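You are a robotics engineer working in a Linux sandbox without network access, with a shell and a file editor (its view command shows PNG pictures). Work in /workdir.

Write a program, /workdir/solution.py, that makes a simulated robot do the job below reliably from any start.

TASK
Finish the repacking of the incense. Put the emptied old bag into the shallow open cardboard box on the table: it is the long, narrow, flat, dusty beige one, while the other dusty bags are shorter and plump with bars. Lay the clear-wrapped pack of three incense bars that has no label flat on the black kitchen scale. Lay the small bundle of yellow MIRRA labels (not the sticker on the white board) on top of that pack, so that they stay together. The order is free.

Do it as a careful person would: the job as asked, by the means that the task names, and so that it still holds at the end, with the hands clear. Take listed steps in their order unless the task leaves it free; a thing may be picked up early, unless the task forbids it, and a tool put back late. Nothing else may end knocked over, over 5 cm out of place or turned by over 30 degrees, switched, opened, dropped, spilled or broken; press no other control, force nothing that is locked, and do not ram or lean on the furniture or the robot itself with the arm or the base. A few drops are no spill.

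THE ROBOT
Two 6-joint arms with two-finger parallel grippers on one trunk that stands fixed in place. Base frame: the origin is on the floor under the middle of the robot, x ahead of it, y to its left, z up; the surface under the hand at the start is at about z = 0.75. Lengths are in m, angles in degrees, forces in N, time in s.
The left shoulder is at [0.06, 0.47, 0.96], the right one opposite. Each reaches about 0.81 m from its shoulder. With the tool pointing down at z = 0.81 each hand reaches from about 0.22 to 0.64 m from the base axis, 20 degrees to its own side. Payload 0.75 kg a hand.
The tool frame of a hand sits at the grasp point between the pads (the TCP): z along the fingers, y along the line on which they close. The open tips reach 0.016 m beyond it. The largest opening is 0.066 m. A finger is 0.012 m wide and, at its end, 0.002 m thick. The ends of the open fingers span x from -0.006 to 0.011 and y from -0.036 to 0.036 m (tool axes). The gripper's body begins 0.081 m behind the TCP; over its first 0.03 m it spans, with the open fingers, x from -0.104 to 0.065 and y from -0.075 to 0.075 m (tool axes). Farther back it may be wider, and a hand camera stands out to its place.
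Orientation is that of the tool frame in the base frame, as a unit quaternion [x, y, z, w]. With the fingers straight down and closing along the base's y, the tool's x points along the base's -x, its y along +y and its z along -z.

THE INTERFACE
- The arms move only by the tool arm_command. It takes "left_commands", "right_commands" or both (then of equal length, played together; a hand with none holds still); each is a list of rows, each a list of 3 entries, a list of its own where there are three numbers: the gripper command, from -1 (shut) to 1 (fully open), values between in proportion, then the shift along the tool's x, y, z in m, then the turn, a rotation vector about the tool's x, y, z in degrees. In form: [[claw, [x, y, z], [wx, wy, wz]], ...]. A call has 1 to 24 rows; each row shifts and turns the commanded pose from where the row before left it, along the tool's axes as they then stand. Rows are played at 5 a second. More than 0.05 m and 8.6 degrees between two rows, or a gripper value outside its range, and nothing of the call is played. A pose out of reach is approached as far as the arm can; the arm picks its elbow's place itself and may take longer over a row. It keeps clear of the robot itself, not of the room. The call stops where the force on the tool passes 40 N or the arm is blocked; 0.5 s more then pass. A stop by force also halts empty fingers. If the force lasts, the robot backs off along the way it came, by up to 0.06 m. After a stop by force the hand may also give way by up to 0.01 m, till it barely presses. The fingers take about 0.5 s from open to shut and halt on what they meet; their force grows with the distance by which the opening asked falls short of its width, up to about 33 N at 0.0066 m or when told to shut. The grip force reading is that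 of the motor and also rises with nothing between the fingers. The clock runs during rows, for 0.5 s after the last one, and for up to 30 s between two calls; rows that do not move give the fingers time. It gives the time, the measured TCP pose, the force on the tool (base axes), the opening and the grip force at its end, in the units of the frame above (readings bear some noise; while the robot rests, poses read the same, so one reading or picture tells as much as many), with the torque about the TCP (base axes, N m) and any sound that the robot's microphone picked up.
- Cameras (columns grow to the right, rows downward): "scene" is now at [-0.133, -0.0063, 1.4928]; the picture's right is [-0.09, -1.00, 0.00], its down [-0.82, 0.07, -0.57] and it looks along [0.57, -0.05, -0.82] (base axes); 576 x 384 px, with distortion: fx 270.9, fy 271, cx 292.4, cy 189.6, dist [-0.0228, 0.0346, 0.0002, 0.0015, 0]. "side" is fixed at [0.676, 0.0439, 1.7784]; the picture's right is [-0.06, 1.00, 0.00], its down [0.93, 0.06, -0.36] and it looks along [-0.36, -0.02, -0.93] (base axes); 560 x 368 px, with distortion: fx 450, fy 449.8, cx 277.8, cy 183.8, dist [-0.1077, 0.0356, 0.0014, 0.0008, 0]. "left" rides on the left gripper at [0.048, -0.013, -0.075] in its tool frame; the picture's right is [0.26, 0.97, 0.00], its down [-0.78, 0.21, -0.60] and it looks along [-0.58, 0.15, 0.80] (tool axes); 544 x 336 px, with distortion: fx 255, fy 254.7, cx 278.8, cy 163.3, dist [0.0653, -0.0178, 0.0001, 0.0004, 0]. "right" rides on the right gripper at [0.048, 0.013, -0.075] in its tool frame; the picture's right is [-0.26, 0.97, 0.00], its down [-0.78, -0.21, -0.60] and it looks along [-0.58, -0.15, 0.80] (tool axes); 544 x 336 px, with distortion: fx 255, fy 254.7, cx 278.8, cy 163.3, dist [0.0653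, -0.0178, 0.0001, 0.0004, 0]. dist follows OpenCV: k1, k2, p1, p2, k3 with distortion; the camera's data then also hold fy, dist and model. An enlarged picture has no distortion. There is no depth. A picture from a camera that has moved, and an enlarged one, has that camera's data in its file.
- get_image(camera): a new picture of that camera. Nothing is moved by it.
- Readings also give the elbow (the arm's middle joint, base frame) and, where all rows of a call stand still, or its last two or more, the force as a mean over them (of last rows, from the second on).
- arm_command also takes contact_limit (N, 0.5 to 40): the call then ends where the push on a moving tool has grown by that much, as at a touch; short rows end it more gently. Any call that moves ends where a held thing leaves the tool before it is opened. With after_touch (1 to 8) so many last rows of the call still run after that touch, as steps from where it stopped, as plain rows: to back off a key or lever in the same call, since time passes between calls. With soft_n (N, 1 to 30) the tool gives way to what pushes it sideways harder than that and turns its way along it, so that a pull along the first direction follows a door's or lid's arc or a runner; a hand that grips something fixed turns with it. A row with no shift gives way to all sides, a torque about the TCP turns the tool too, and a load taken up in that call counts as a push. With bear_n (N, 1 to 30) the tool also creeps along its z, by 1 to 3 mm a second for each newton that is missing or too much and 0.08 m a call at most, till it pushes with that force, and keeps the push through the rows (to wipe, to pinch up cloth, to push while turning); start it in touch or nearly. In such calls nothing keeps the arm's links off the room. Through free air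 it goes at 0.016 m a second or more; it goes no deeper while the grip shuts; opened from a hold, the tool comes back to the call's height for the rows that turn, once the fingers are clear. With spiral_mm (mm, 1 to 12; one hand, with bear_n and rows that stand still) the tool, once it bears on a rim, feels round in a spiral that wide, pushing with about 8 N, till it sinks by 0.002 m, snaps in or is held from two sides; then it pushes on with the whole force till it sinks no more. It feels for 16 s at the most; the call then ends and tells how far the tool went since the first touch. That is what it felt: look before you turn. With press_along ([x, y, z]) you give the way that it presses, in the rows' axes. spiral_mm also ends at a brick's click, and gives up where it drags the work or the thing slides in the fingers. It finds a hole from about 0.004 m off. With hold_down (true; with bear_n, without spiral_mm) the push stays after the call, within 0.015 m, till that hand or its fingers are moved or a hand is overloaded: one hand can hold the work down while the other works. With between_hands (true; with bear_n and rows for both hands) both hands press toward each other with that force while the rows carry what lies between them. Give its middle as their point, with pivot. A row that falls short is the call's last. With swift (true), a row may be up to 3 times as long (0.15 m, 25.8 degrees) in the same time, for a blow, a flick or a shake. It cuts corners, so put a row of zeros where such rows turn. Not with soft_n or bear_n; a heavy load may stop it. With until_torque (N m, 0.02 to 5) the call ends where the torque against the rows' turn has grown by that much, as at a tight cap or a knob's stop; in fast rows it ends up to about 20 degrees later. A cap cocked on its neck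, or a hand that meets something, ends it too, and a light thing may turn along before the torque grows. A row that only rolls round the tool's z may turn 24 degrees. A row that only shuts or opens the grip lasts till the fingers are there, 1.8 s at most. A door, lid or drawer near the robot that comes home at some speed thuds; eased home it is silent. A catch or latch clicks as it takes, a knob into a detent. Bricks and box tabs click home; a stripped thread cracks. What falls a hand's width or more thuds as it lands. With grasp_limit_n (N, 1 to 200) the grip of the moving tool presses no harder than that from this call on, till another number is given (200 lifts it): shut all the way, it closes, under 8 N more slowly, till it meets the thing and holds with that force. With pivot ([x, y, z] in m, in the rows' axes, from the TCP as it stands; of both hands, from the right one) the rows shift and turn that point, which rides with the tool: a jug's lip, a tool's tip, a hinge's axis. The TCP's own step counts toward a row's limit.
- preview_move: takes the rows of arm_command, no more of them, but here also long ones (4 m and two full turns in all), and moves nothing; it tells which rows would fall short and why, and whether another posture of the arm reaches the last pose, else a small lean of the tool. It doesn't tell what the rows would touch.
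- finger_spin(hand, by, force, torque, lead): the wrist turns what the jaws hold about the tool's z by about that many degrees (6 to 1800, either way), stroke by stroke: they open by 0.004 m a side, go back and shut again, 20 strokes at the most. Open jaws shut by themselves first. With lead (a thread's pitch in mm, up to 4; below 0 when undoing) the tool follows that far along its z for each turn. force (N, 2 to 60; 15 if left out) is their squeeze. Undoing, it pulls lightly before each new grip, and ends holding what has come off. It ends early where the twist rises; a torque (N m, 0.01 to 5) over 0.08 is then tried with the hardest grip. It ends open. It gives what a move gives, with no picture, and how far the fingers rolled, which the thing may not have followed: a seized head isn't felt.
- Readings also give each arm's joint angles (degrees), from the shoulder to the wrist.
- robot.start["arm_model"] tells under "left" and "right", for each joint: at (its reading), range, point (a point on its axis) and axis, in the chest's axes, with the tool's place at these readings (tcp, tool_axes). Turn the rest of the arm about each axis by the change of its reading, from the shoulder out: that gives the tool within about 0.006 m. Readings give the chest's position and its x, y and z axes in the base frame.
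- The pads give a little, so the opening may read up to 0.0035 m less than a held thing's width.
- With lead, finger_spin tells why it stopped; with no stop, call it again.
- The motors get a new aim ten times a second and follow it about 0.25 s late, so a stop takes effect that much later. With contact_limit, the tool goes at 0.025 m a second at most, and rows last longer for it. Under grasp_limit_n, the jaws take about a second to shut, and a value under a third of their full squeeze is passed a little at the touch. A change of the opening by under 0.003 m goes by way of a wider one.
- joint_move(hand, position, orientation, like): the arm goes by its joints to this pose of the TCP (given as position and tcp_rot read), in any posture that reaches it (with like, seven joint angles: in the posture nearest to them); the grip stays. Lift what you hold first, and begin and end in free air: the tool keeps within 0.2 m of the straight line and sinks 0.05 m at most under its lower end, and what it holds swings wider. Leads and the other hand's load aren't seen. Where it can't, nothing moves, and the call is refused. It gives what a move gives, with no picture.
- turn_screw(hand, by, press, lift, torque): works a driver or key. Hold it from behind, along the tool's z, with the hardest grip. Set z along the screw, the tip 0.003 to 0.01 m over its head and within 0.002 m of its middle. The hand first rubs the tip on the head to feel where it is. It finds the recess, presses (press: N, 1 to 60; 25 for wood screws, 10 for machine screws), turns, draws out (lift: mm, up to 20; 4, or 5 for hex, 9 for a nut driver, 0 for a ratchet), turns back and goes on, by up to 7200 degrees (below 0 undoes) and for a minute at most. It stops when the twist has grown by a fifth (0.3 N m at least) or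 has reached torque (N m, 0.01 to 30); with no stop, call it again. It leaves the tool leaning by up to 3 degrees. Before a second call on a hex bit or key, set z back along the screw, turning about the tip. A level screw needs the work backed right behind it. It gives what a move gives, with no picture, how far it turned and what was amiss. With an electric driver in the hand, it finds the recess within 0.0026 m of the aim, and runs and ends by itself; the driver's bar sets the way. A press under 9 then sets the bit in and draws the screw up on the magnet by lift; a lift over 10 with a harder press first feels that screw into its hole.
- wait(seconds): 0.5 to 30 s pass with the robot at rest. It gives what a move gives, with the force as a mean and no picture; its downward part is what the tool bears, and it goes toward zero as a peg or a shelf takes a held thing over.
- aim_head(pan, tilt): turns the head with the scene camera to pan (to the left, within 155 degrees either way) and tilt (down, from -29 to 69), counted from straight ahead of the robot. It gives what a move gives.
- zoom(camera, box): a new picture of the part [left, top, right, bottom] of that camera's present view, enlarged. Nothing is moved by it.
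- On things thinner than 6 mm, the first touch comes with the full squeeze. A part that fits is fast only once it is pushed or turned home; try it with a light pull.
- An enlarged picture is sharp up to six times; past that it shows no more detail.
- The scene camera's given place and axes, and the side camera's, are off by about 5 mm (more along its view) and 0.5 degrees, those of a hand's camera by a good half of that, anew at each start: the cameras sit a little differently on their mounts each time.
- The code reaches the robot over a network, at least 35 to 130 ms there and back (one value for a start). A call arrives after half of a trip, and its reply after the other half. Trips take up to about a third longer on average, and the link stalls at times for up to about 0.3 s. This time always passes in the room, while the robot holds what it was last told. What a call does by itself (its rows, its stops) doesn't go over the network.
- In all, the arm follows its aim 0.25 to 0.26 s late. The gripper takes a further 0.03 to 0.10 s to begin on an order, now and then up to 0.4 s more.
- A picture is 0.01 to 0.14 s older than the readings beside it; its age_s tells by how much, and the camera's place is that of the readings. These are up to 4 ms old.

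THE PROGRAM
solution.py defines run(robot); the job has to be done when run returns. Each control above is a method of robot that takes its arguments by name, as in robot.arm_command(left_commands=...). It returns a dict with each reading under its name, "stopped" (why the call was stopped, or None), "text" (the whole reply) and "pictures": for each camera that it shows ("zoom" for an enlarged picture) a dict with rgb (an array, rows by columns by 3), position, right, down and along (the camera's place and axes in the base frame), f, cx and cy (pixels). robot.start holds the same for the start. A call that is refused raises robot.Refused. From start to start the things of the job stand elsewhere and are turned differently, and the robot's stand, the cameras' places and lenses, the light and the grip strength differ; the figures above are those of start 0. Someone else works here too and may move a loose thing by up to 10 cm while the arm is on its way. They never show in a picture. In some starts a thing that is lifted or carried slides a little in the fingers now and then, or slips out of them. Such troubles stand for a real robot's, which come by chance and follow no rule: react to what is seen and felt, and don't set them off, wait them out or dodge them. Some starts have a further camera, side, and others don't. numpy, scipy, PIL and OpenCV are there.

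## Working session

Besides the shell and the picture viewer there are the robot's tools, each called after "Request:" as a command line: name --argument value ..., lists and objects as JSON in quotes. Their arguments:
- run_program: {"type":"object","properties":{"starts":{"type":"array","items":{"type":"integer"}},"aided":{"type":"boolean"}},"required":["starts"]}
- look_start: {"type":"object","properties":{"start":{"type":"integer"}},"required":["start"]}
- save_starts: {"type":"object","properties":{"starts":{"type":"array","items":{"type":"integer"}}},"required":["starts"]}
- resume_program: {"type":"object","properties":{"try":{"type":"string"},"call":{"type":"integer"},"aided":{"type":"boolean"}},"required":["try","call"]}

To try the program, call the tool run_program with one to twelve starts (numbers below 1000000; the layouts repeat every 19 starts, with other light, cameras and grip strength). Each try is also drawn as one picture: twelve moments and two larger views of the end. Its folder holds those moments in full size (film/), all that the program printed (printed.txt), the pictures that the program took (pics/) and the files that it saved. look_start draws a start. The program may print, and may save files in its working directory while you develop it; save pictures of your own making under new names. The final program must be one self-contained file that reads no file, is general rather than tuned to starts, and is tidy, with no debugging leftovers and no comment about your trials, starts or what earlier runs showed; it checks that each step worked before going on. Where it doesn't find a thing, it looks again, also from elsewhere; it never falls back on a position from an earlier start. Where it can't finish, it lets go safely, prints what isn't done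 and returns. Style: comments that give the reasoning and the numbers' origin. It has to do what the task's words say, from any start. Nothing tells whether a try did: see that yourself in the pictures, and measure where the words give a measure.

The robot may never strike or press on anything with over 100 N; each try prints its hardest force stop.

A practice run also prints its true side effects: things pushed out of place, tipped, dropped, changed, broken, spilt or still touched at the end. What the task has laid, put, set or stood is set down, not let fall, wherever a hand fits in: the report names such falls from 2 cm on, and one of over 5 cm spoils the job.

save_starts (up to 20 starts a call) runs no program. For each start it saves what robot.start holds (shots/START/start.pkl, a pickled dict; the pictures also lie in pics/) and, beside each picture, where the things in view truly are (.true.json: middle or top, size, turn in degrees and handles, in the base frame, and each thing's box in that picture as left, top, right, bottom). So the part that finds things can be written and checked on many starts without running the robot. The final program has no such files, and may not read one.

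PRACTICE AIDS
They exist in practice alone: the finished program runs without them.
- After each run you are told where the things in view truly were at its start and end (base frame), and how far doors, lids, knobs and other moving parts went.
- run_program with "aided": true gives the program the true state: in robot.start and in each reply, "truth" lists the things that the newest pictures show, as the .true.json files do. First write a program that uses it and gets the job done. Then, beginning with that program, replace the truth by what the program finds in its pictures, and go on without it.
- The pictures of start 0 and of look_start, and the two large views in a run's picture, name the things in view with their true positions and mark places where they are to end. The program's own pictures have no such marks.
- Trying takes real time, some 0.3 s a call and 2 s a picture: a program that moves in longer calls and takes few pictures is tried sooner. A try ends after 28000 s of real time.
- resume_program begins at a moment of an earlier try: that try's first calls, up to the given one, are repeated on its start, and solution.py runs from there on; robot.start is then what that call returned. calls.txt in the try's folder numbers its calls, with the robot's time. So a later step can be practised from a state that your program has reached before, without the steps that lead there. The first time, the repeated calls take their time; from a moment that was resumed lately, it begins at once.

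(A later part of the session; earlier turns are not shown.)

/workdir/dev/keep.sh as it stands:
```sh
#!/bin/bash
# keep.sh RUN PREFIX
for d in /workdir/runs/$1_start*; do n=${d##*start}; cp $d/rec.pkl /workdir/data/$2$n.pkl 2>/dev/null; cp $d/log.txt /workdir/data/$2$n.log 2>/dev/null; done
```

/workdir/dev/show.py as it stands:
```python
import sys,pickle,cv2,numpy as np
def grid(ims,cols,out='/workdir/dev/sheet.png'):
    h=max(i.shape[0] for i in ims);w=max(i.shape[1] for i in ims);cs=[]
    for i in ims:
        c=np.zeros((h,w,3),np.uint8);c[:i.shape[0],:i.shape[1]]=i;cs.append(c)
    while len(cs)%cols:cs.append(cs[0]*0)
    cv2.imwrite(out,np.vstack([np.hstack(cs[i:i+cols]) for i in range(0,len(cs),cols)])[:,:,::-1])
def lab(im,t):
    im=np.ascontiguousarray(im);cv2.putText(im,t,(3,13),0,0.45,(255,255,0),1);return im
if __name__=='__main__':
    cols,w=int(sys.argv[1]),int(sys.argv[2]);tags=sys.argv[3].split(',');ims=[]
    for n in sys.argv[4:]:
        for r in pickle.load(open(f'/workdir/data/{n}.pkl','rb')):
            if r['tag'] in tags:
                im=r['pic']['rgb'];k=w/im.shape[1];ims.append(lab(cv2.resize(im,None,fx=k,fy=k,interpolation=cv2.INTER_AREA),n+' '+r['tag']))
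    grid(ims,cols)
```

Request:
run_program --starts '[108,109,110,111,112,113,114,115,116,117,118,119]' --aided true

```text
start 108: the program ran to its end; ended at 30 s after 24 calls; force stops 0; side effects: none; picture: runs/019_start108/film.png
truly, at the start (base frame, m): empty dusty bag middle [0.504, 0.066, 0.756]; order box top [0.418, 0.226, 0.756], turned -89.0 degrees; unlabelled incense pack middle [0.361, -0.134, 0.756], turned -84.0 degrees; kitchen scale pan top [0.468, -0.3, 0.768], turned -90.0 degrees; bundle of mirra labels middle [0.59, -0.117, 0.755], turned -73.0 degrees; open order box middle [0.418, 0.226, 0.787], turned -89.0 degrees; label slip middle [0.479, 0.065, 0.751], its own corners [[0.455, 0.074, 0.751], [0.456, 0.053, 0.751], [0.504, 0.057, 0.751], [0.502, 0.077, 0.751]], 100% lying open; kitchen scale tare button middle [0.364, -0.355, 0.769], slid to -0.0 (shut 0.0, open 0.002); kitchen scale middle [0.45, -0.3, 0.759], turned -90.0 degrees; packing tape roll middle [0.387, -0.471, 0.774], turned -90.0 degrees; sealed bundle of cellophane bags middle [0.404, 0.421, 0.752], its own corners [[0.294, 0.518, 0.753], [0.262, 0.456, 0.753], [0.514, 0.324, 0.752], [0.547, 0.387, 0.753]], 100% lying open; new cellophane bag middle [0.399, 0.427, 0.755]
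truly, at the end (base frame, m): empty dusty bag middle [0.47, 0.219, 0.814]; order box top [0.413, 0.227, 0.757], turned -89.0 degrees; unlabelled incense pack middle [0.361, -0.134, 0.756], turned -84.0 degrees; kitchen scale pan top [0.468, -0.3, 0.768], turned -90.0 degrees; bundle of mirra labels middle [0.59, -0.117, 0.755], turned -73.0 degrees; packing tape roll middle [0.387, -0.471, 0.774], turned -90.0 degrees; kitchen scale tare button middle [0.364, -0.355, 0.769], slid to -0.0 (shut 0.0, open 0.002); new cellophane bag middle [0.399, 0.427, 0.755]; sealed bundle of cellophane bags middle [0.404, 0.421, 0.752], its own corners [[0.294, 0.518, 0.753], [0.262, 0.456, 0.753], [0.514, 0.325, 0.752], [0.547, 0.386, 0.753]], 100% lying open; crumpled empty bag middle [0.398, 0.552, 0.762]; crumpled empty bag middle [0.459, 0.482, 0.757]; label slip middle [0.375, 0.232, 0.772], its own corners [[0.355, 0.245, 0.761], [0.354, 0.225, 0.758], [0.395, 0.219, 0.784], [0.396, 0.24, 0.786]], 94% lying open; kitchen scale middle [0.45, -0.3, 0.759], turned -90.0 degrees; open order box middle [0.413, 0.227, 0.788], turned -89.0 degrees; mobile phone middle [0.525, -0.565, 0.754], turned -82.0 degrees; new cellophane bag middle [0.438, -0.675, 0.75]
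truly, parts that move: kitchen scale tare button slides from 0 (shut) to 2 (open) mm: -0 at the start, -0 to -0 on the way, -0 at the end
[0.015, 0.915, 0.05, 0.05]

start 109: the program ran to its end; ended at 26 s after 24 calls; force stops 0; side effects: none; picture: runs/019_start109/film.png
truly, at the start (base frame, m): empty dusty bag middle [0.504, 0.066, 0.756]; order box top [0.418, 0.226, 0.756], turned -89.0 degrees; unlabelled incense pack middle [0.45, -0.063, 0.756], turned 171.0 degrees; kitchen scale pan top [0.468, -0.3, 0.768], turned -90.0 degrees; bundle of mirra labels middle [0.584, -0.116, 0.755], turned 140.0 degrees; open order box middle [0.418, 0.226, 0.787], turned -89.0 degrees; label slip middle [0.479, 0.065, 0.751], its own corners [[0.455, 0.074, 0.751], [0.456, 0.053, 0.751], [0.504, 0.057, 0.751], [0.502, 0.077, 0.751]], 100% lying open; kitchen scale middle [0.45, -0.3, 0.759], turned -90.0 degrees; kitchen scale tare button middle [0.364, -0.355, 0.769], slid to -0.0 (shut 0.0, open 0.002); sealed bundle of cellophane bags middle [0.404, 0.421, 0.752], its own corners [[0.294, 0.518, 0.753], [0.262, 0.456, 0.753], [0.514, 0.324, 0.752], [0.547, 0.387, 0.753]], 100% lying open; new cellophane bag middle [0.399, 0.427, 0.755]; packing tape roll middle [0.387, -0.471, 0.774], turned -90.0 degrees; pino incense bar middle [0.69, 0.055, 0.756], turned -82.0 degrees; pino incense bar middle [0.695, 0.039, 0.756], turned -82.0 degrees; dusty pino bag middle [0.705, 0.049, 0.757]
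truly, at the end (base frame, m): empty dusty bag middle [0.454, 0.203, 0.789]; order box top [0.418, 0.226, 0.756], turned -89.0 degrees; unlabelled incense pack middle [0.45, -0.063, 0.756], turned 171.0 degrees; kitchen scale pan top [0.468, -0.3, 0.768], turned -90.0 degrees; bundle of mirra labels middle [0.584, -0.116, 0.755], turned 140.0 degrees; packing tape roll middle [0.387, -0.471, 0.774], turned -90.0 degrees; kitchen scale tare button middle [0.364, -0.355, 0.769], slid to -0.0 (shut 0.0, open 0.002); new cellophane bag middle [0.399, 0.427, 0.755]; sealed bundle of cellophane bags middle [0.404, 0.421, 0.752], its own corners [[0.294, 0.518, 0.753], [0.262, 0.456, 0.753], [0.514, 0.324, 0.752], [0.547, 0.387, 0.753]], 100% lying open; crumpled empty bag middle [0.398, 0.552, 0.762]; crumpled empty bag middle [0.459, 0.482, 0.757]; kitchen scale middle [0.45, -0.3, 0.759], turned -90.0 degrees; open order box middle [0.418, 0.226, 0.787], turned -89.0 degrees; label slip middle [0.432, 0.213, 0.769], its own corners [[0.406, 0.215, 0.773], [0.414, 0.231, 0.762], [0.457, 0.211, 0.766], [0.449, 0.195, 0.777]], 100% lying open; mobile phone middle [0.525, -0.565, 0.754], turned -82.0 degrees; new cellophane bag middle [0.438, -0.675, 0.75]
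truly, parts that move: kitchen scale tare button slides from 0 (shut) to 2 (open) mm: -0 at the start, -0 to -0 on the way, -0 at the end
[0.028, 0.925, 0.05, 0.05]

start 110: the program ran to its end; ended at 27 s after 24 calls; force stops 0; side effects: none; picture: runs/019_start110/film.png
truly, at the start (base frame, m): empty dusty bag middle [0.554, 0.117, 0.756]; order box top [0.456, 0.272, 0.756], turned -92.0 degrees; unlabelled incense pack middle [0.454, -0.057, 0.756], turned -38.0 degrees; kitchen scale pan top [0.518, -0.25, 0.768], turned -90.0 degrees; bundle of mirra labels middle [0.638, -0.105, 0.755], turned -2.0 degrees; open order box middle [0.456, 0.272, 0.787], turned -92.0 degrees; kitchen scale tare button middle [0.414, -0.305, 0.769], slid to -0.0 (shut 0.0, open 0.002); label slip middle [0.529, 0.115, 0.751], its own corners [[0.505, 0.124, 0.751], [0.506, 0.103, 0.751], [0.554, 0.107, 0.751], [0.552, 0.128, 0.751]], 100% lying open; kitchen scale middle [0.5, -0.25, 0.759], turned -90.0 degrees; packing tape roll middle [0.437, -0.421, 0.774], turned -90.0 degrees; sealed bundle of cellophane bags middle [0.454, 0.471, 0.752], its own corners [[0.344, 0.568, 0.753], [0.311, 0.506, 0.753], [0.564, 0.375, 0.752], [0.597, 0.437, 0.753]], 100% lying open; new cellophane bag middle [0.449, 0.477, 0.755]; crumpled empty bag middle [0.509, 0.532, 0.757]; pino incense bar middle [0.74, 0.105, 0.756], turned -82.0 degrees
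truly, at the end (base frame, m): empty dusty bag middle [0.487, 0.282, 0.809]; order box top [0.454, 0.276, 0.757], turned -91.0 degrees; unlabelled incense pack middle [0.454, -0.057, 0.756], turned -38.0 degrees; kitchen scale pan top [0.518, -0.25, 0.768], turned -90.0 degrees; bundle of mirra labels middle [0.638, -0.105, 0.755], turned -2.0 degrees; packing tape roll middle [0.437, -0.421, 0.774], turned -90.0 degrees; label slip middle [0.399, 0.334, 0.767], its own corners [[0.387, 0.356, 0.759], [0.375, 0.34, 0.758], [0.41, 0.311, 0.774], [0.423, 0.328, 0.775]], 100% lying open; new cellophane bag middle [0.449, 0.477, 0.755]; sealed bundle of cellophane bags middle [0.454, 0.471, 0.752], its own corners [[0.344, 0.568, 0.753], [0.311, 0.506, 0.753], [0.564, 0.375, 0.752], [0.597, 0.437, 0.753]], 100% lying open; kitchen scale tare button middle [0.414, -0.305, 0.769], slid to -0.0 (shut 0.0, open 0.002); crumpled empty bag middle [0.448, 0.603, 0.762]; open order box middle [0.454, 0.276, 0.788], turned -91.0 degrees; crumpled empty bag middle [0.509, 0.532, 0.757]; new cellophane bag middle [0.488, -0.625, 0.75]; kitchen scale middle [0.5, -0.25, 0.759], turned -90.0 degrees; mobile phone middle [0.575, -0.515, 0.754], turned -82.0 degrees
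truly, parts that move: kitchen scale tare button slides from 0 (shut) to 2 (open) mm: -0 at the start, -0 to -0 on the way, -0 at the end
[0.015, 0.935, 0.065, 0.05]

start 111: the program ran to its end; ended at 24 s after 24 calls; force stops 0; side effects: none; picture: runs/019_start111/film.png
truly, at the start (base frame, m): empty dusty bag middle [0.554, 0.067, 0.756]; order box top [0.468, 0.226, 0.756], turned -89.0 degrees; unlabelled incense pack middle [0.438, -0.093, 0.756], turned -106.0 degrees; kitchen scale pan top [0.518, -0.3, 0.768], turned -90.0 degrees; bundle of mirra labels middle [0.63, -0.118, 0.755], turned -166.0 degrees; open order box middle [0.468, 0.226, 0.787], turned -89.0 degrees; label slip middle [0.529, 0.065, 0.751], its own corners [[0.505, 0.074, 0.751], [0.506, 0.053, 0.751], [0.554, 0.057, 0.751], [0.552, 0.078, 0.751]], 100% lying open; kitchen scale tare button middle [0.414, -0.355, 0.769], slid to -0.0 (shut 0.0, open 0.002); kitchen scale middle [0.5, -0.3, 0.759], turned -90.0 degrees; sealed bundle of cellophane bags middle [0.454, 0.421, 0.752], its own corners [[0.344, 0.518, 0.753], [0.311, 0.456, 0.753], [0.564, 0.325, 0.752], [0.597, 0.387, 0.753]], 100% lying open; new cellophane bag middle [0.449, 0.427, 0.755]
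truly, at the end (base frame, m): empty dusty bag middle [0.502, 0.242, 0.819]; order box top [0.464, 0.232, 0.757], turned -88.0 degrees; unlabelled incense pack middle [0.438, -0.093, 0.756], turned -106.0 degrees; kitchen scale pan top [0.518, -0.3, 0.768], turned -90.0 degrees; bundle of mirra labels middle [0.63, -0.118, 0.755], turned -166.0 degrees; packing tape roll middle [0.437, -0.471, 0.774], turned -90.0 degrees; kitchen scale tare button middle [0.414, -0.355, 0.769], slid to -0.0 (shut 0.0, open 0.002); label slip middle [0.408, 0.296, 0.78], its own corners [[0.391, 0.315, 0.777], [0.388, 0.3, 0.763], [0.426, 0.276, 0.782], [0.429, 0.292, 0.795]], 81% lying open; new cellophane bag middle [0.448, 0.429, 0.755]; sealed bundle of cellophane bags middle [0.454, 0.421, 0.752], its own corners [[0.344, 0.518, 0.753], [0.311, 0.456, 0.753], [0.564, 0.325, 0.752], [0.596, 0.387, 0.753]], 100% lying open; crumpled empty bag middle [0.448, 0.553, 0.762]; crumpled empty bag middle [0.509, 0.482, 0.757]; kitchen scale middle [0.5, -0.3, 0.759], turned -90.0 degrees; open order box middle [0.464, 0.231, 0.788], turned -88.0 degrees; new cellophane bag middle [0.488, -0.675, 0.75]; mobile phone middle [0.575, -0.565, 0.754], turned -82.0 degrees
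truly, parts that move: kitchen scale tare button slides from 0 (shut) to 2 (open) mm: -0 at the start, -0 to -0 on the way, -0 at the end
[0.028, 0.915, 0.065, 0.05]

start 112: the program ran to its end; ended at 39 s after 32 calls; force stops 15, the hardest at 79 N; side effects: none; picture: runs/019_start112/film.png
truly, at the start (base frame, m): empty dusty bag middle [0.504, 0.067, 0.756]; order box top [0.418, 0.226, 0.756], turned -89.0 degrees; unlabelled incense pack middle [0.373, -0.108, 0.756], turned 0.0 degrees; kitchen scale pan top [0.468, -0.3, 0.768], turned -90.0 degrees; bundle of mirra labels middle [0.626, -0.227, 0.755], turned -9.0 degrees; label slip middle [0.479, 0.065, 0.751], its own corners [[0.455, 0.074, 0.751], [0.456, 0.053, 0.751], [0.504, 0.057, 0.751], [0.502, 0.078, 0.751]], 100% lying open; open order box middle [0.418, 0.226, 0.787], turned -89.0 degrees; kitchen scale tare button middle [0.364, -0.355, 0.769], slid to -0.0 (shut 0.0, open 0.002); kitchen scale middle [0.45, -0.3, 0.759], turned -90.0 degrees; packing tape roll middle [0.387, -0.471, 0.774], turned -90.0 degrees; pino incense bar middle [0.69, 0.055, 0.756], turned -82.0 degrees; pino incense bar middle [0.695, 0.04, 0.756], turned -82.0 degrees; dusty pino bag middle [0.705, 0.049, 0.757]; sealed bundle of cellophane bags middle [0.404, 0.421, 0.752], its own corners [[0.294, 0.518, 0.753], [0.261, 0.456, 0.753], [0.514, 0.325, 0.752], [0.547, 0.387, 0.753]], 100% lying open
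truly, at the end (base frame, m): empty dusty bag middle [0.449, 0.207, 0.8]; order box top [0.414, 0.228, 0.757], turned -89.0 degrees; unlabelled incense pack middle [0.373, -0.108, 0.756], turned 0.0 degrees; kitchen scale pan top [0.468, -0.3, 0.768], turned -90.0 degrees; bundle of mirra labels middle [0.626, -0.227, 0.755], turned -9.0 degrees; open order box middle [0.414, 0.228, 0.788], turned -89.0 degrees; label slip middle [0.398, 0.225, 0.776], its own corners [[0.378, 0.239, 0.767], [0.375, 0.218, 0.767], [0.419, 0.212, 0.784], [0.423, 0.231, 0.782]], 100% lying open; dusty pino bag middle [0.593, 0.145, 0.804]; pino incense bar middle [0.598, 0.138, 0.795], turned 180.0 degrees; pino incense bar middle [0.622, 0.128, 0.797], turned 180.0 degrees; sealed bundle of cellophane bags middle [0.404, 0.421, 0.752], its own corners [[0.294, 0.518, 0.753], [0.261, 0.456, 0.753], [0.514, 0.325, 0.752], [0.547, 0.387, 0.753]], 100% lying open; pino label slip middle [0.642, 0.1, 0.782], its own corners [[0.635, 0.119, 0.804], [0.614, 0.107, 0.779], [0.649, 0.082, 0.76], [0.671, 0.094, 0.784]], 72% lying open; new cellophane bag middle [0.399, 0.427, 0.755]; dark brown glass tumbler middle [0.66, 0.375, 0.825], turned -90.0 degrees; wooden lattice trivet middle [0.66, 0.375, 0.756], turned -66.0 degrees; crumpled empty bag middle [0.459, 0.482, 0.757]
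truly, parts that move: kitchen scale tare button slides from 0 (shut) to 2 (open) mm: -0 at the start, -0 to -0 on the way, -0 at the end
[0.015, 0.925, 0.05, 0.05]
W 0 ts limit at 48 N (th
W 0 ts limit at 53 N (th
W 0 ts limit at 58 N (th
W 0 ts limit at 47 N (th
W 0 ts limit at 40 N (th
W 1 ts limit at 52 N (th
W 1 ts limit at 50 N (th
W 1 ts limit at 79 N (th
W 1 its limit at 40 N (t
W 1 ts limit at 40 N (th
W 2 ts limit at 40 N (th
W 2 ts limit at 44 N (th
W 2 ts limit at 40 N (th
W 2 ts limit at 40 N (th
TROUBLE stopped in row 7 (left hand): the force on the tool passed its limit at 40 N (the readings are from after the stop); the commanded pose is now the measured one

start 113: the program ran to its end; ended at 21 s after 24 calls; force stops 0; side effects: none; picture: runs/019_start113/film.png
truly, at the start (base frame, m): empty dusty bag middle [0.504, 0.067, 0.756]; order box top [0.418, 0.226, 0.756], turned -89.0 degrees; unlabelled incense pack middle [0.35, -0.104, 0.756], turned 110.0 degrees; kitchen scale pan top [0.468, -0.3, 0.768], turned -90.0 degrees; bundle of mirra labels middle [0.619, -0.182, 0.755], turned 106.0 degrees; open order box middle [0.418, 0.226, 0.787], turned -89.0 degrees; kitchen scale tare button middle [0.364, -0.355, 0.769], slid to -0.0 (shut 0.0, open 0.002); kitchen scale middle [0.45, -0.3, 0.759], turned -90.0 degrees; label slip middle [0.479, 0.065, 0.751], its own corners [[0.455, 0.074, 0.751], [0.456, 0.053, 0.751], [0.504, 0.057, 0.751], [0.502, 0.078, 0.751]], 100% lying open; packing tape roll middle [0.387, -0.471, 0.774], turned -90.0 degrees
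truly, at the end (base frame, m): empty dusty bag middle [0.444, 0.207, 0.809]; order box top [0.407, 0.228, 0.756], turned -89.0 degrees; unlabelled incense pack middle [0.35, -0.104, 0.756], turned 110.0 degrees; kitchen scale pan top [0.468, -0.3, 0.768], turned -90.0 degrees; bundle of mirra labels middle [0.619, -0.182, 0.755], turned 106.0 degrees; packing tape roll middle [0.387, -0.471, 0.774], turned -90.0 degrees; kitchen scale tare button middle [0.364, -0.355, 0.769], slid to -0.0 (shut 0.0, open 0.002); new cellophane bag middle [0.399, 0.427, 0.755]; sealed bundle of cellophane bags middle [0.404, 0.421, 0.752], its own corners [[0.294, 0.518, 0.753], [0.261, 0.456, 0.753], [0.514, 0.325, 0.752], [0.547, 0.387, 0.753]], 100% lying open; crumpled empty bag middle [0.398, 0.553, 0.762]; crumpled empty bag middle [0.459, 0.482, 0.757]; label slip middle [0.349, 0.255, 0.766], its own corners [[0.334, 0.275, 0.758], [0.324, 0.257, 0.758], [0.364, 0.235, 0.774], [0.374, 0.253, 0.774]], 100% lying open; kitchen scale middle [0.45, -0.3, 0.759], turned -90.0 degrees; open order box middle [0.407, 0.227, 0.787], turned -89.0 degrees; mobile phone middle [0.525, -0.565, 0.754], turned -82.0 degrees; new cellophane bag middle [0.438, -0.675, 0.75]
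truly, parts that move: kitchen scale tare button slides from 0 (shut) to 2 (open) mm: -0 at the start, -0 to -0 on the way, -0 at the end
[0.028, 0.935, 0.05, 0.05]

start 114: the program ran to its end; ended at 26 s after 24 calls; force stops 0; side effects: none; picture: runs/019_start114/film.png
truly, at the start (base frame, m): empty dusty bag middle [0.504, 0.117, 0.756]; order box top [0.418, 0.276, 0.756], turned -89.0 degrees; unlabelled incense pack middle [0.353, -0.04, 0.756], turned 58.0 degrees; kitchen scale pan top [0.468, -0.25, 0.768], turned -90.0 degrees; bundle of mirra labels middle [0.555, -0.006, 0.755], turned 30.0 degrees; open order box middle [0.418, 0.276, 0.787], turned -89.0 degrees; label slip middle [0.479, 0.115, 0.751], its own corners [[0.455, 0.124, 0.751], [0.456, 0.103, 0.751], [0.504, 0.107, 0.751], [0.502, 0.128, 0.751]], 100% lying open; kitchen scale tare button middle [0.364, -0.305, 0.769], slid to -0.0 (shut 0.0, open 0.002); kitchen scale middle [0.45, -0.25, 0.759], turned -90.0 degrees; sealed bundle of cellophane bags middle [0.404, 0.471, 0.752], its own corners [[0.294, 0.568, 0.753], [0.261, 0.506, 0.753], [0.514, 0.375, 0.752], [0.547, 0.437, 0.753]], 100% lying open; new cellophane bag middle [0.399, 0.477, 0.755]; dark brown glass tumbler middle [0.66, 0.425, 0.825], turned -90.0 degrees; packing tape roll middle [0.387, -0.421, 0.774], turned -90.0 degrees
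truly, at the end (base frame, m): empty dusty bag middle [0.439, 0.272, 0.798]; order box top [0.414, 0.277, 0.757], turned -89.0 degrees; unlabelled incense pack middle [0.353, -0.04, 0.756], turned 58.0 degrees; kitchen scale pan top [0.468, -0.25, 0.768], turned -90.0 degrees; bundle of mirra labels middle [0.555, -0.006, 0.755], turned 30.0 degrees; packing tape roll middle [0.387, -0.421, 0.774], turned -90.0 degrees; new cellophane bag middle [0.399, 0.477, 0.755]; label slip middle [0.345, 0.318, 0.767], its own corners [[0.324, 0.333, 0.772], [0.319, 0.317, 0.761], [0.365, 0.302, 0.762], [0.37, 0.319, 0.772]], 100% lying open; sealed bundle of cellophane bags middle [0.404, 0.471, 0.752], its own corners [[0.294, 0.568, 0.753], [0.261, 0.506, 0.753], [0.514, 0.375, 0.752], [0.547, 0.437, 0.753]], 100% lying open; kitchen scale tare button middle [0.364, -0.305, 0.769], slid to -0.0 (shut 0.0, open 0.002); crumpled empty bag middle [0.398, 0.603, 0.762]; crumpled empty bag middle [0.459, 0.532, 0.757]; open order box middle [0.414, 0.277, 0.788], turned -89.0 degrees; new cellophane bag middle [0.438, -0.625, 0.75]; mobile phone middle [0.525, -0.515, 0.754], turned -82.0 degrees; kitchen scale middle [0.45, -0.25, 0.759], turned -90.0 degrees
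truly, parts that move: kitchen scale tare button slides from 0 (shut) to 2 (open) mm: -0 at the start, -0 to -0 on the way, -0 at the end
[0.015, 0.915, 0.065, 0.065]

start 115: the program ran to its end; ended at 22 s after 24 calls; force stops 0; side effects: none; picture: runs/019_start115/film.png
truly, at the start (base frame, m): empty dusty bag middle [0.504, 0.066, 0.756]; order box top [0.418, 0.226, 0.756], turned -89.0 degrees; unlabelled incense pack middle [0.436, -0.121, 0.756], turned 84.0 degrees; kitchen scale pan top [0.468, -0.3, 0.768], turned -90.0 degrees; bundle of mirra labels middle [0.474, 0.001, 0.755], turned 24.0 degrees; open order box middle [0.418, 0.226, 0.787], turned -89.0 degrees; label slip middle [0.479, 0.065, 0.751], its own corners [[0.455, 0.074, 0.751], [0.456, 0.053, 0.751], [0.504, 0.057, 0.751], [0.502, 0.077, 0.751]], 100% lying open; kitchen scale tare button middle [0.364, -0.355, 0.769], slid to -0.0 (shut 0.0, open 0.002); kitchen scale middle [0.45, -0.3, 0.759], turned -90.0 degrees; pino incense bar middle [0.69, 0.055, 0.756], turned -82.0 degrees; pino incense bar middle [0.695, 0.039, 0.756], turned -82.0 degrees; sealed bundle of cellophane bags middle [0.404, 0.421, 0.752], its own corners [[0.294, 0.518, 0.753], [0.262, 0.456, 0.753], [0.514, 0.324, 0.752], [0.547, 0.387, 0.753]], 100% lying open; new cellophane bag middle [0.399, 0.427, 0.755]; dusty pino bag middle [0.705, 0.049, 0.757]
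truly, at the end (base frame, m): empty dusty bag middle [0.451, 0.232, 0.818]; order box top [0.417, 0.226, 0.756], turned -89.0 degrees; unlabelled incense pack middle [0.436, -0.121, 0.756], turned 84.0 degrees; kitchen scale pan top [0.468, -0.3, 0.768], turned -90.0 degrees; bundle of mirra labels middle [0.474, 0.001, 0.755], turned 24.0 degrees; packing tape roll middle [0.387, -0.471, 0.774], turned -90.0 degrees; kitchen scale tare button middle [0.364, -0.355, 0.769], slid to -0.0 (shut 0.0, open 0.002); new cellophane bag middle [0.399, 0.427, 0.755]; sealed bundle of cellophane bags middle [0.404, 0.421, 0.752], its own corners [[0.294, 0.518, 0.753], [0.262, 0.456, 0.753], [0.514, 0.324, 0.752], [0.547, 0.387, 0.753]], 100% lying open; crumpled empty bag middle [0.398, 0.552, 0.762]; crumpled empty bag middle [0.459, 0.482, 0.757]; label slip middle [0.356, 0.27, 0.768], its own corners [[0.341, 0.29, 0.759], [0.332, 0.271, 0.758], [0.372, 0.252, 0.775], [0.381, 0.27, 0.776]], 100% lying open; kitchen scale middle [0.45, -0.3, 0.759], turned -90.0 degrees; open order box middle [0.417, 0.226, 0.787], turned -89.0 degrees; mobile phone middle [0.525, -0.565, 0.754], turned -82.0 degrees; new cellophane bag middle [0.438, -0.675, 0.75]
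truly, parts that move: kitchen scale tare button slides from 0 (shut) to 2 (open) mm: -0 at the start, -0 to -0 on the way, -0 at the end
[0.028, 0.925, 0.065, 0.065]

start 116: the program ran to its end; ended at 26 s after 24 calls; force stops 0; side effects: none; picture: runs/019_start116/film.png
truly, at the start (base frame, m): empty dusty bag middle [0.504, 0.067, 0.756]; order box top [0.418, 0.226, 0.756], turned -89.0 degrees; unlabelled incense pack middle [0.474, -0.092, 0.756], turned -91.0 degrees; kitchen scale pan top [0.468, -0.3, 0.768], turned -90.0 degrees; bundle of mirra labels middle [0.502, 0.008, 0.755], turned -103.0 degrees; open order box middle [0.418, 0.226, 0.787], turned -89.0 degrees; label slip middle [0.479, 0.065, 0.751], its own corners [[0.455, 0.074, 0.751], [0.456, 0.053, 0.751], [0.504, 0.057, 0.751], [0.502, 0.078, 0.751]], 100% lying open; kitchen scale tare button middle [0.364, -0.355, 0.769], slid to -0.0 (shut 0.0, open 0.002); kitchen scale middle [0.45, -0.3, 0.759], turned -90.0 degrees; sealed bundle of cellophane bags middle [0.404, 0.421, 0.752], its own corners [[0.294, 0.518, 0.753], [0.261, 0.456, 0.753], [0.514, 0.325, 0.752], [0.547, 0.387, 0.753]], 100% lying open; new cellophane bag middle [0.399, 0.427, 0.755]; packing tape roll middle [0.387, -0.471, 0.774], turned -90.0 degrees
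truly, at the end (base frame, m): empty dusty bag middle [0.436, 0.183, 0.816]; order box top [0.417, 0.226, 0.757], turned -89.0 degrees; unlabelled incense pack middle [0.474, -0.092, 0.756], turned -91.0 degrees; kitchen scale pan top [0.468, -0.3, 0.768], turned -90.0 degrees; bundle of mirra labels middle [0.502, 0.008, 0.755], turned -103.0 degrees; packing tape roll middle [0.387, -0.471, 0.774], turned -90.0 degrees; kitchen scale tare button middle [0.364, -0.355, 0.769], slid to -0.0 (shut 0.0, open 0.002); new cellophane bag middle [0.399, 0.427, 0.755]; sealed bundle of cellophane bags middle [0.404, 0.421, 0.752], its own corners [[0.294, 0.518, 0.753], [0.261, 0.456, 0.753], [0.514, 0.325, 0.752], [0.547, 0.387, 0.753]], 100% lying open; crumpled empty bag middle [0.398, 0.553, 0.762]; crumpled empty bag middle [0.459, 0.482, 0.757]; kitchen scale middle [0.45, -0.3, 0.759], turned -90.0 degrees; open order box middle [0.417, 0.226, 0.788], turned -89.0 degrees; label slip middle [0.338, 0.204, 0.769], its own corners [[0.318, 0.219, 0.759], [0.315, 0.198, 0.756], [0.357, 0.189, 0.778], [0.36, 0.209, 0.78]], 100% lying open; mobile phone middle [0.525, -0.565, 0.754], turned -82.0 degrees; new cellophane bag middle [0.438, -0.675, 0.75]
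truly, parts that move: kitchen scale tare button slides from 0 (shut) to 2 (open) mm: -0 at the start, -0 to -0 on the way, -0 at the end
[0.015, 0.935, 0.05, 0.065]

start 117: the program ran to its end; ended at 21 s after 24 calls; force stops 0; side effects: none; picture: runs/019_start117/film.png
truly, at the start (base frame, m): empty dusty bag middle [0.504, 0.067, 0.756]; order box top [0.418, 0.226, 0.756], turned -89.0 degrees; unlabelled incense pack middle [0.358, -0.106, 0.756], turned 160.0 degrees; kitchen scale pan top [0.468, -0.3, 0.768], turned -90.0 degrees; bundle of mirra labels middle [0.52, -0.014, 0.755], turned -54.0 degrees; open order box middle [0.418, 0.226, 0.787], turned -89.0 degrees; label slip middle [0.479, 0.065, 0.751], its own corners [[0.455, 0.074, 0.751], [0.456, 0.053, 0.751], [0.504, 0.057, 0.751], [0.502, 0.078, 0.751]], 100% lying open; kitchen scale tare button middle [0.364, -0.355, 0.769], slid to -0.0 (shut 0.0, open 0.002); kitchen scale middle [0.45, -0.3, 0.759], turned -90.0 degrees; sealed bundle of cellophane bags middle [0.404, 0.421, 0.752], its own corners [[0.294, 0.518, 0.753], [0.261, 0.456, 0.753], [0.514, 0.325, 0.752], [0.547, 0.387, 0.753]], 100% lying open; new cellophane bag middle [0.399, 0.427, 0.755]
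truly, at the end (base frame, m): empty dusty bag middle [0.447, 0.228, 0.813]; order box top [0.41, 0.231, 0.757], turned -88.0 degrees; unlabelled incense pack middle [0.358, -0.106, 0.756], turned 160.0 degrees; kitchen scale pan top [0.468, -0.3, 0.768], turned -90.0 degrees; bundle of mirra labels middle [0.52, -0.014, 0.755], turned -54.0 degrees; packing tape roll middle [0.387, -0.471, 0.774], turned -90.0 degrees; kitchen scale tare button middle [0.364, -0.355, 0.769], slid to -0.0 (shut 0.0, open 0.002); new cellophane bag middle [0.399, 0.428, 0.755]; sealed bundle of cellophane bags middle [0.404, 0.421, 0.752], its own corners [[0.294, 0.518, 0.753], [0.261, 0.456, 0.753], [0.514, 0.325, 0.752], [0.546, 0.387, 0.753]], 100% lying open; crumpled empty bag middle [0.398, 0.553, 0.762]; label slip middle [0.356, 0.287, 0.777], its own corners [[0.341, 0.308, 0.774], [0.335, 0.292, 0.762], [0.371, 0.266, 0.78], [0.378, 0.282, 0.791]], 90% lying open; crumpled empty bag middle [0.459, 0.482, 0.757]; kitchen scale middle [0.45, -0.3, 0.759], turned -90.0 degrees; open order box middle [0.41, 0.231, 0.788], turned -88.0 degrees; mobile phone middle [0.525, -0.565, 0.754], turned -82.0 degrees; new cellophane bag middle [0.438, -0.675, 0.75]
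truly, parts that move: kitchen scale tare button slides from 0 (shut) to 2 (open) mm: -0 at the start, -0 to -0 on the way, -0 at the end
[0.028, 0.915, 0.05, 0.065]

start 118: the program ran to its end; ended at 26 s after 24 calls; force stops 0; side effects: none; picture: runs/019_start118/film.png
truly, at the start (base frame, m): empty dusty bag middle [0.504, 0.066, 0.756]; order box top [0.418, 0.226, 0.756], turned -89.0 degrees; unlabelled incense pack middle [0.351, -0.067, 0.756], turned 65.0 degrees; kitchen scale pan top [0.468, -0.3, 0.768], turned -90.0 degrees; bundle of mirra labels middle [0.513, -0.093, 0.755], turned 91.0 degrees; open order box middle [0.418, 0.226, 0.787], turned -89.0 degrees; label slip middle [0.479, 0.065, 0.751], its own corners [[0.455, 0.074, 0.751], [0.456, 0.053, 0.751], [0.504, 0.057, 0.751], [0.502, 0.077, 0.751]], 100% lying open; kitchen scale tare button middle [0.364, -0.355, 0.769], slid to -0.0 (shut 0.0, open 0.002); kitchen scale middle [0.45, -0.3, 0.759], turned -90.0 degrees; sealed bundle of cellophane bags middle [0.404, 0.421, 0.752], its own corners [[0.294, 0.518, 0.753], [0.262, 0.456, 0.753], [0.514, 0.324, 0.752], [0.547, 0.387, 0.753]], 100% lying open; pino incense bar middle [0.69, 0.055, 0.756], turned -82.0 degrees; new cellophane bag middle [0.399, 0.427, 0.755]; pino incense bar middle [0.695, 0.039, 0.756], turned -82.0 degrees; dusty pino bag middle [0.705, 0.049, 0.757]; packing tape roll middle [0.387, -0.471, 0.774], turned -90.0 degrees
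truly, at the end (base frame, m): empty dusty bag middle [0.441, 0.225, 0.804]; order box top [0.414, 0.227, 0.756], turned -89.0 degrees; unlabelled incense pack middle [0.351, -0.067, 0.756], turned 65.0 degrees; kitchen scale pan top [0.468, -0.3, 0.768], turned -90.0 degrees; bundle of mirra labels middle [0.513, -0.093, 0.755], turned 91.0 degrees; packing tape roll middle [0.387, -0.471, 0.774], turned -90.0 degrees; kitchen scale tare button middle [0.364, -0.355, 0.769], slid to -0.0 (shut 0.0, open 0.002); new cellophane bag middle [0.399, 0.427, 0.755]; sealed bundle of cellophane bags middle [0.404, 0.421, 0.752], its own corners [[0.294, 0.518, 0.753], [0.262, 0.456, 0.753], [0.514, 0.325, 0.752], [0.547, 0.386, 0.753]], 100% lying open; crumpled empty bag middle [0.398, 0.552, 0.762]; crumpled empty bag middle [0.459, 0.482, 0.757]; label slip middle [0.347, 0.272, 0.766], its own corners [[0.33, 0.291, 0.759], [0.322, 0.272, 0.758], [0.364, 0.253, 0.772], [0.372, 0.272, 0.772]], 100% lying open; kitchen scale middle [0.45, -0.3, 0.759], turned -90.0 degrees; open order box middle [0.414, 0.226, 0.787], turned -89.0 degrees; mobile phone middle [0.525, -0.565, 0.754], turned -82.0 degrees; new cellophane bag middle [0.438, -0.675, 0.75]
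truly, parts that move: kitchen scale tare button slides from 0 (shut) to 2 (open) mm: -0 at the start, -0 to -0 on the way, -0 at the end
[0.015, 0.925, 0.065, 0.065]

start 119: the program ran to its end; ended at 22 s after 24 calls; force stops 0; side effects: none; picture: runs/019_start119/film.png
truly, at the start (base frame, m): empty dusty bag middle [0.504, 0.066, 0.756]; order box top [0.418, 0.226, 0.756], turned -89.0 degrees; unlabelled incense pack middle [0.36, -0.135, 0.756], turned 94.0 degrees; kitchen scale pan top [0.468, -0.3, 0.768], turned -90.0 degrees; bundle of mirra labels middle [0.626, -0.117, 0.755], turned -89.0 degrees; open order box middle [0.418, 0.226, 0.787], turned -89.0 degrees; label slip middle [0.479, 0.065, 0.751], its own corners [[0.455, 0.074, 0.751], [0.456, 0.053, 0.751], [0.504, 0.057, 0.751], [0.502, 0.077, 0.751]], 100% lying open; kitchen scale tare button middle [0.364, -0.355, 0.769], slid to -0.0 (shut 0.0, open 0.002); kitchen scale middle [0.45, -0.3, 0.759], turned -90.0 degrees; packing tape roll middle [0.387, -0.471, 0.774], turned -90.0 degrees; sealed bundle of cellophane bags middle [0.404, 0.421, 0.752], its own corners [[0.294, 0.518, 0.753], [0.262, 0.456, 0.753], [0.514, 0.324, 0.752], [0.547, 0.387, 0.753]], 100% lying open; new cellophane bag middle [0.399, 0.427, 0.755]; pino incense bar middle [0.69, 0.055, 0.756], turned -82.0 degrees; pino incense bar middle [0.695, 0.039, 0.756], turned -82.0 degrees; dusty pino bag middle [0.705, 0.049, 0.757]
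truly, at the end (base frame, m): empty dusty bag middle [0.468, 0.258, 0.824]; order box top [0.417, 0.229, 0.757], turned -88.0 degrees; unlabelled incense pack middle [0.36, -0.135, 0.756], turned 94.0 degrees; kitchen scale pan top [0.468, -0.3, 0.768], turned -90.0 degrees; bundle of mirra labels middle [0.626, -0.117, 0.755], turned -89.0 degrees; packing tape roll middle [0.387, -0.471, 0.774], turned -90.0 degrees; kitchen scale tare button middle [0.364, -0.355, 0.769], slid to -0.0 (shut 0.0, open 0.002); new cellophane bag middle [0.399, 0.427, 0.755]; sealed bundle of cellophane bags middle [0.404, 0.421, 0.752], its own corners [[0.294, 0.518, 0.753], [0.262, 0.456, 0.753], [0.514, 0.325, 0.752], [0.547, 0.387, 0.753]], 100% lying open; crumpled empty bag middle [0.398, 0.552, 0.762]; crumpled empty bag middle [0.459, 0.482, 0.757]; label slip middle [0.366, 0.247, 0.781], its own corners [[0.35, 0.243, 0.761], [0.341, 0.239, 0.779], [0.382, 0.252, 0.801], [0.391, 0.256, 0.782]], 22% lying open; kitchen scale middle [0.45, -0.3, 0.759], turned -90.0 degrees; open order box middle [0.417, 0.228, 0.788], turned -88.0 degrees; mobile phone middle [0.525, -0.565, 0.754], turned -82.0 degrees; new cellophane bag middle [0.438, -0.675, 0.75]
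truly, parts that move: kitchen scale tare button slides from 0 (shut) to 2 (open) mm: -0 at the start, -0 to -0 on the way, -0 at the end
[0.028, 0.935, 0.065, 0.065]
```

```bash
cd /workdir; dev/keep.sh 019 d; python dev/show.py 4 430 "watch end" d108 d109 d110 d111 d112 d113 d114 d115 d116 d117 d118 d119; cp dev/sheet.png dev/s1.png; python dev/show.py 4 430 "W0 bag" d108 d109 d110 d111 d112 d113 d114 d115 d116 d117 d118 d119; for n in 108 109 110 111 112 113 114 115 116 117 118 119; do echo $n $(grep -E "landed" data/d$n.log) $(grep -E "^l t=" data/d$n.log | sed -n 5p | sed 's/.*gap/gap/'); grep -E "(W3|end) dusty pino" data/d$n.log | cut -c1-170; done;  grep -E "^l t=" data/d112.log | cut -c1-120 | tail -19
```

```text
108 landed 1.3 gap=0.0016 gf=15.8
     W3 dusty pino bag [0.587, 0.137, 0.802] [[0.647, 0.062, 0.77], [0.551, 0.217, 0.834], [0.524, 0.188, 0.855], [0.636, 0.05, 0.781]] 0.864
109 landed -0.2 gap=0.002 gf=3.1
     W3 dusty pino bag [0.595, 0.133, 0.805] [[0.67, 0.076, 0.763], [0.543, 0.206, 0.839], [0.526, 0.175, 0.856], [0.65, 0.057, 0.761]] 0.87
110 landed -0.9 gap=0.0018 gf=27.4
     W3 dusty pino bag [0.629, 0.205, 0.808] [[0.714, 0.192, 0.756], [0.55, 0.242, 0.845], [0.545, 0.23, 0.846], [0.696, 0.153, 0.755]] 0.884
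111 landed 1.9 gap=0.0018 gf=24.5
     W3 dusty pino bag [0.635, 0.149, 0.801] [[0.696, 0.086, 0.75], [0.598, 0.234, 0.833], [0.572, 0.204, 0.855], [0.677, 0.061, 0.773]] 0.863
112 landed -0.7 gap=0.0016 gf=23.9
     W3 dusty pino bag [0.592, 0.138, 0.813] [[0.678, 0.098, 0.773], [0.521, 0.196, 0.847], [0.519, 0.186, 0.864], [0.65, 0.078, 0.75]] 0.882
113 landed -0.1 gap=0.0018 gf=27.3
     W3 dusty pino bag [0.591, 0.145, 0.808] [[0.676, 0.115, 0.76], [0.519, 0.195, 0.843], [0.512, 0.18, 0.847], [0.649, 0.083, 0.753]] 0.882
114 landed -0.6 gap=0.0016 gf=32.9
     W3 dusty pino bag [0.583, 0.201, 0.806] [[0.649, 0.132, 0.774], [0.538, 0.277, 0.843], [0.515, 0.243, 0.863], [0.64, 0.122, 0.778]] 0.871
115 landed -1.5 gap=0.0015 gf=22.0
     W3 dusty pino bag [0.591, 0.175, 0.81] [[0.682, 0.17, 0.764], [0.511, 0.208, 0.845], [0.507, 0.191, 0.849], [0.665, 0.134, 0.755]] 0.884
116 landed -1.1 gap=0.0017 gf=33.2
     W3 dusty pino bag [0.579, 0.15, 0.817] [[0.665, 0.121, 0.769], [0.508, 0.201, 0.852], [0.499, 0.185, 0.854], [0.652, 0.093, 0.776]] 0.888
117 landed 0.6 gap=0.0014 gf=27.9
     W3 dusty pino bag [0.582, 0.14, 0.806] [[0.653, 0.075, 0.77], [0.538, 0.215, 0.838], [0.511, 0.185, 0.859], [0.642, 0.06, 0.776]] 0.868
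118 landed 0.2 gap=0.0019 gf=19.4
     W3 dusty pino bag [0.573, 0.152, 0.808] [[0.631, 0.095, 0.753], [0.539, 0.231, 0.852], [0.511, 0.2, 0.868], [0.617, 0.068, 0.773]] 0.876
119 landed 1.4 gap=0.0013 gf=21.0
     W3 dusty pino bag [0.586, 0.19, 0.815] [[0.679, 0.178, 0.773], [0.502, 0.217, 0.852], [0.497, 0.205, 0.85], [0.67, 0.161, 0.765]] 0.889
l t=11.7 p=[0.5271 0.0669 0.7664] err=[-1.8 -1.8 -3.9] h=5 a=15 F=[-5.3, 5.1, -0.1] gap=0.0016 gf=23.9 
l t=12.7 p=[0.527  0.067  0.7663] err=[-24.3  -3.9 -92.8] h=5 a=24 F=[17.0, -26.4, -0.3] gap=0.0016 gf=23.7 stopped in r
l t=13.9 p=[0.5274 0.0688 0.7667] err=[-23.9  -2.1 -92.4] h=5 a=24 F=[0.1, 0.8, -0.3] gap=0.0016 gf=24.4 stopped in row 
l t=15.0 p=[0.5274 0.0688 0.7667] err=[-23.9  -2.1 -92.4] h=5 a=24 F=[11.6, -11.8, -0.2] gap=0.0016 gf=24.1 stopped in r
l t=16.0 p=[0.5272 0.0689 0.7665] err=[-24.1  -2.  -92.6] h=5 a=24 F=[0.8, -0.4, 0.6] gap=0.0016 gf=23.6 stopped in row 
l t=17.3 p=[0.5272 0.0718 0.7667] err=[-24.1   0.9 -92.4] h=5 a=24 F=[-11.5, 15.2, 0.0] gap=0.0016 gf=24.1 stopped in ro
l t=18.4 p=[0.5272 0.0719 0.7668] err=[ -46.4  -24.7 -177.4] h=-10 a=26 F=[10.5, -9.6, -0.3] gap=0.0016 gf=23.8 stopped 
l t=19.4 p=[0.527  0.0727 0.7667] err=[ -46.6  -23.9 -177.5] h=-10 a=26 F=[-2.3, 0.4, -0.4] gap=0.0016 gf=25.0 stopped i
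l t=20.4 p=[0.5264 0.0738 0.7666] err=[ -47.2  -22.8 -177.6] h=-10 a=26 F=[-4.6, 3.6, 0.3] gap=0.0016 gf=24.1 stopped in
l t=23.9 p=[0.5614 0.0922 0.8915] err=[-12.2  -4.4 -52.7] h=-10 a=26 F=[2.4, -4.9, 2.0] gap=0.0016 gf=24.0 stopped in ro
l t=25.0 p=[0.5609 0.092  0.891 ] err=[-12.7  -4.6 -53.2] h=-10 a=26 F=[-1.1, 2.1, -0.7] gap=0.0016 gf=23.7 stopped in r
l t=26.0 p=[0.5595 0.0925 0.8894] err=[-10.9 -84.  -53.9] h=-30 a=15 F=[-4.5, 3.6, -0.5] gap=0.0016 gf=24.2 stopped in r
l t=27.3 p=[0.5575 0.0928 0.8875] err=[-12.9 -83.7 -55.8] h=-30 a=15 F=[-4.0, 3.2, -1.0] gap=0.0016 gf=23.4 stopped in r
l t=28.4 p=[0.5547 0.0943 0.8854] err=[-15.7 -82.2 -57.9] h=-30 a=15 F=[-17.0, 16.2, -3.0] gap=0.0016 gf=24.3 stopped in
l t=29.5 p=[0.5543 0.0952 0.8849] err=[-16.1 -81.3 -58.4] h=-30 a=15 F=[1.0, -1.3, 0.3] gap=0.0016 gf=24.4 stopped in ro
l t=31.5 p=[0.5692 0.1746 0.9277] err=[ -1.2  -1.9 -15.6] h=-30 a=15 F=[16.5, -9.8, -2.9] gap=0.0016 gf=24.3 
l t=33.6 p=[0.4908 0.2007 0.9356] err=[ 0.8  0.5 -7.7] h=-32 a=15 F=[17.7, -10.7, 1.3] gap=0.0016 gf=24.1 
l t=36.4 p=[0.4708 0.2073 0.8131] err=[ 6.  -2.5 14.8] h=-32 a=15 F=[5.0, -1.5, 7.6] gap=0.0016 gf=24.2 
l t=38.9 p=[0.4547 0.2198 0.8337] err=[ 154.7 -230.2 -246.3] h=0 a=0 F=[7.0, -3.2, 5.5] gap=0.0396 gf=0.0 stopped in row
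```

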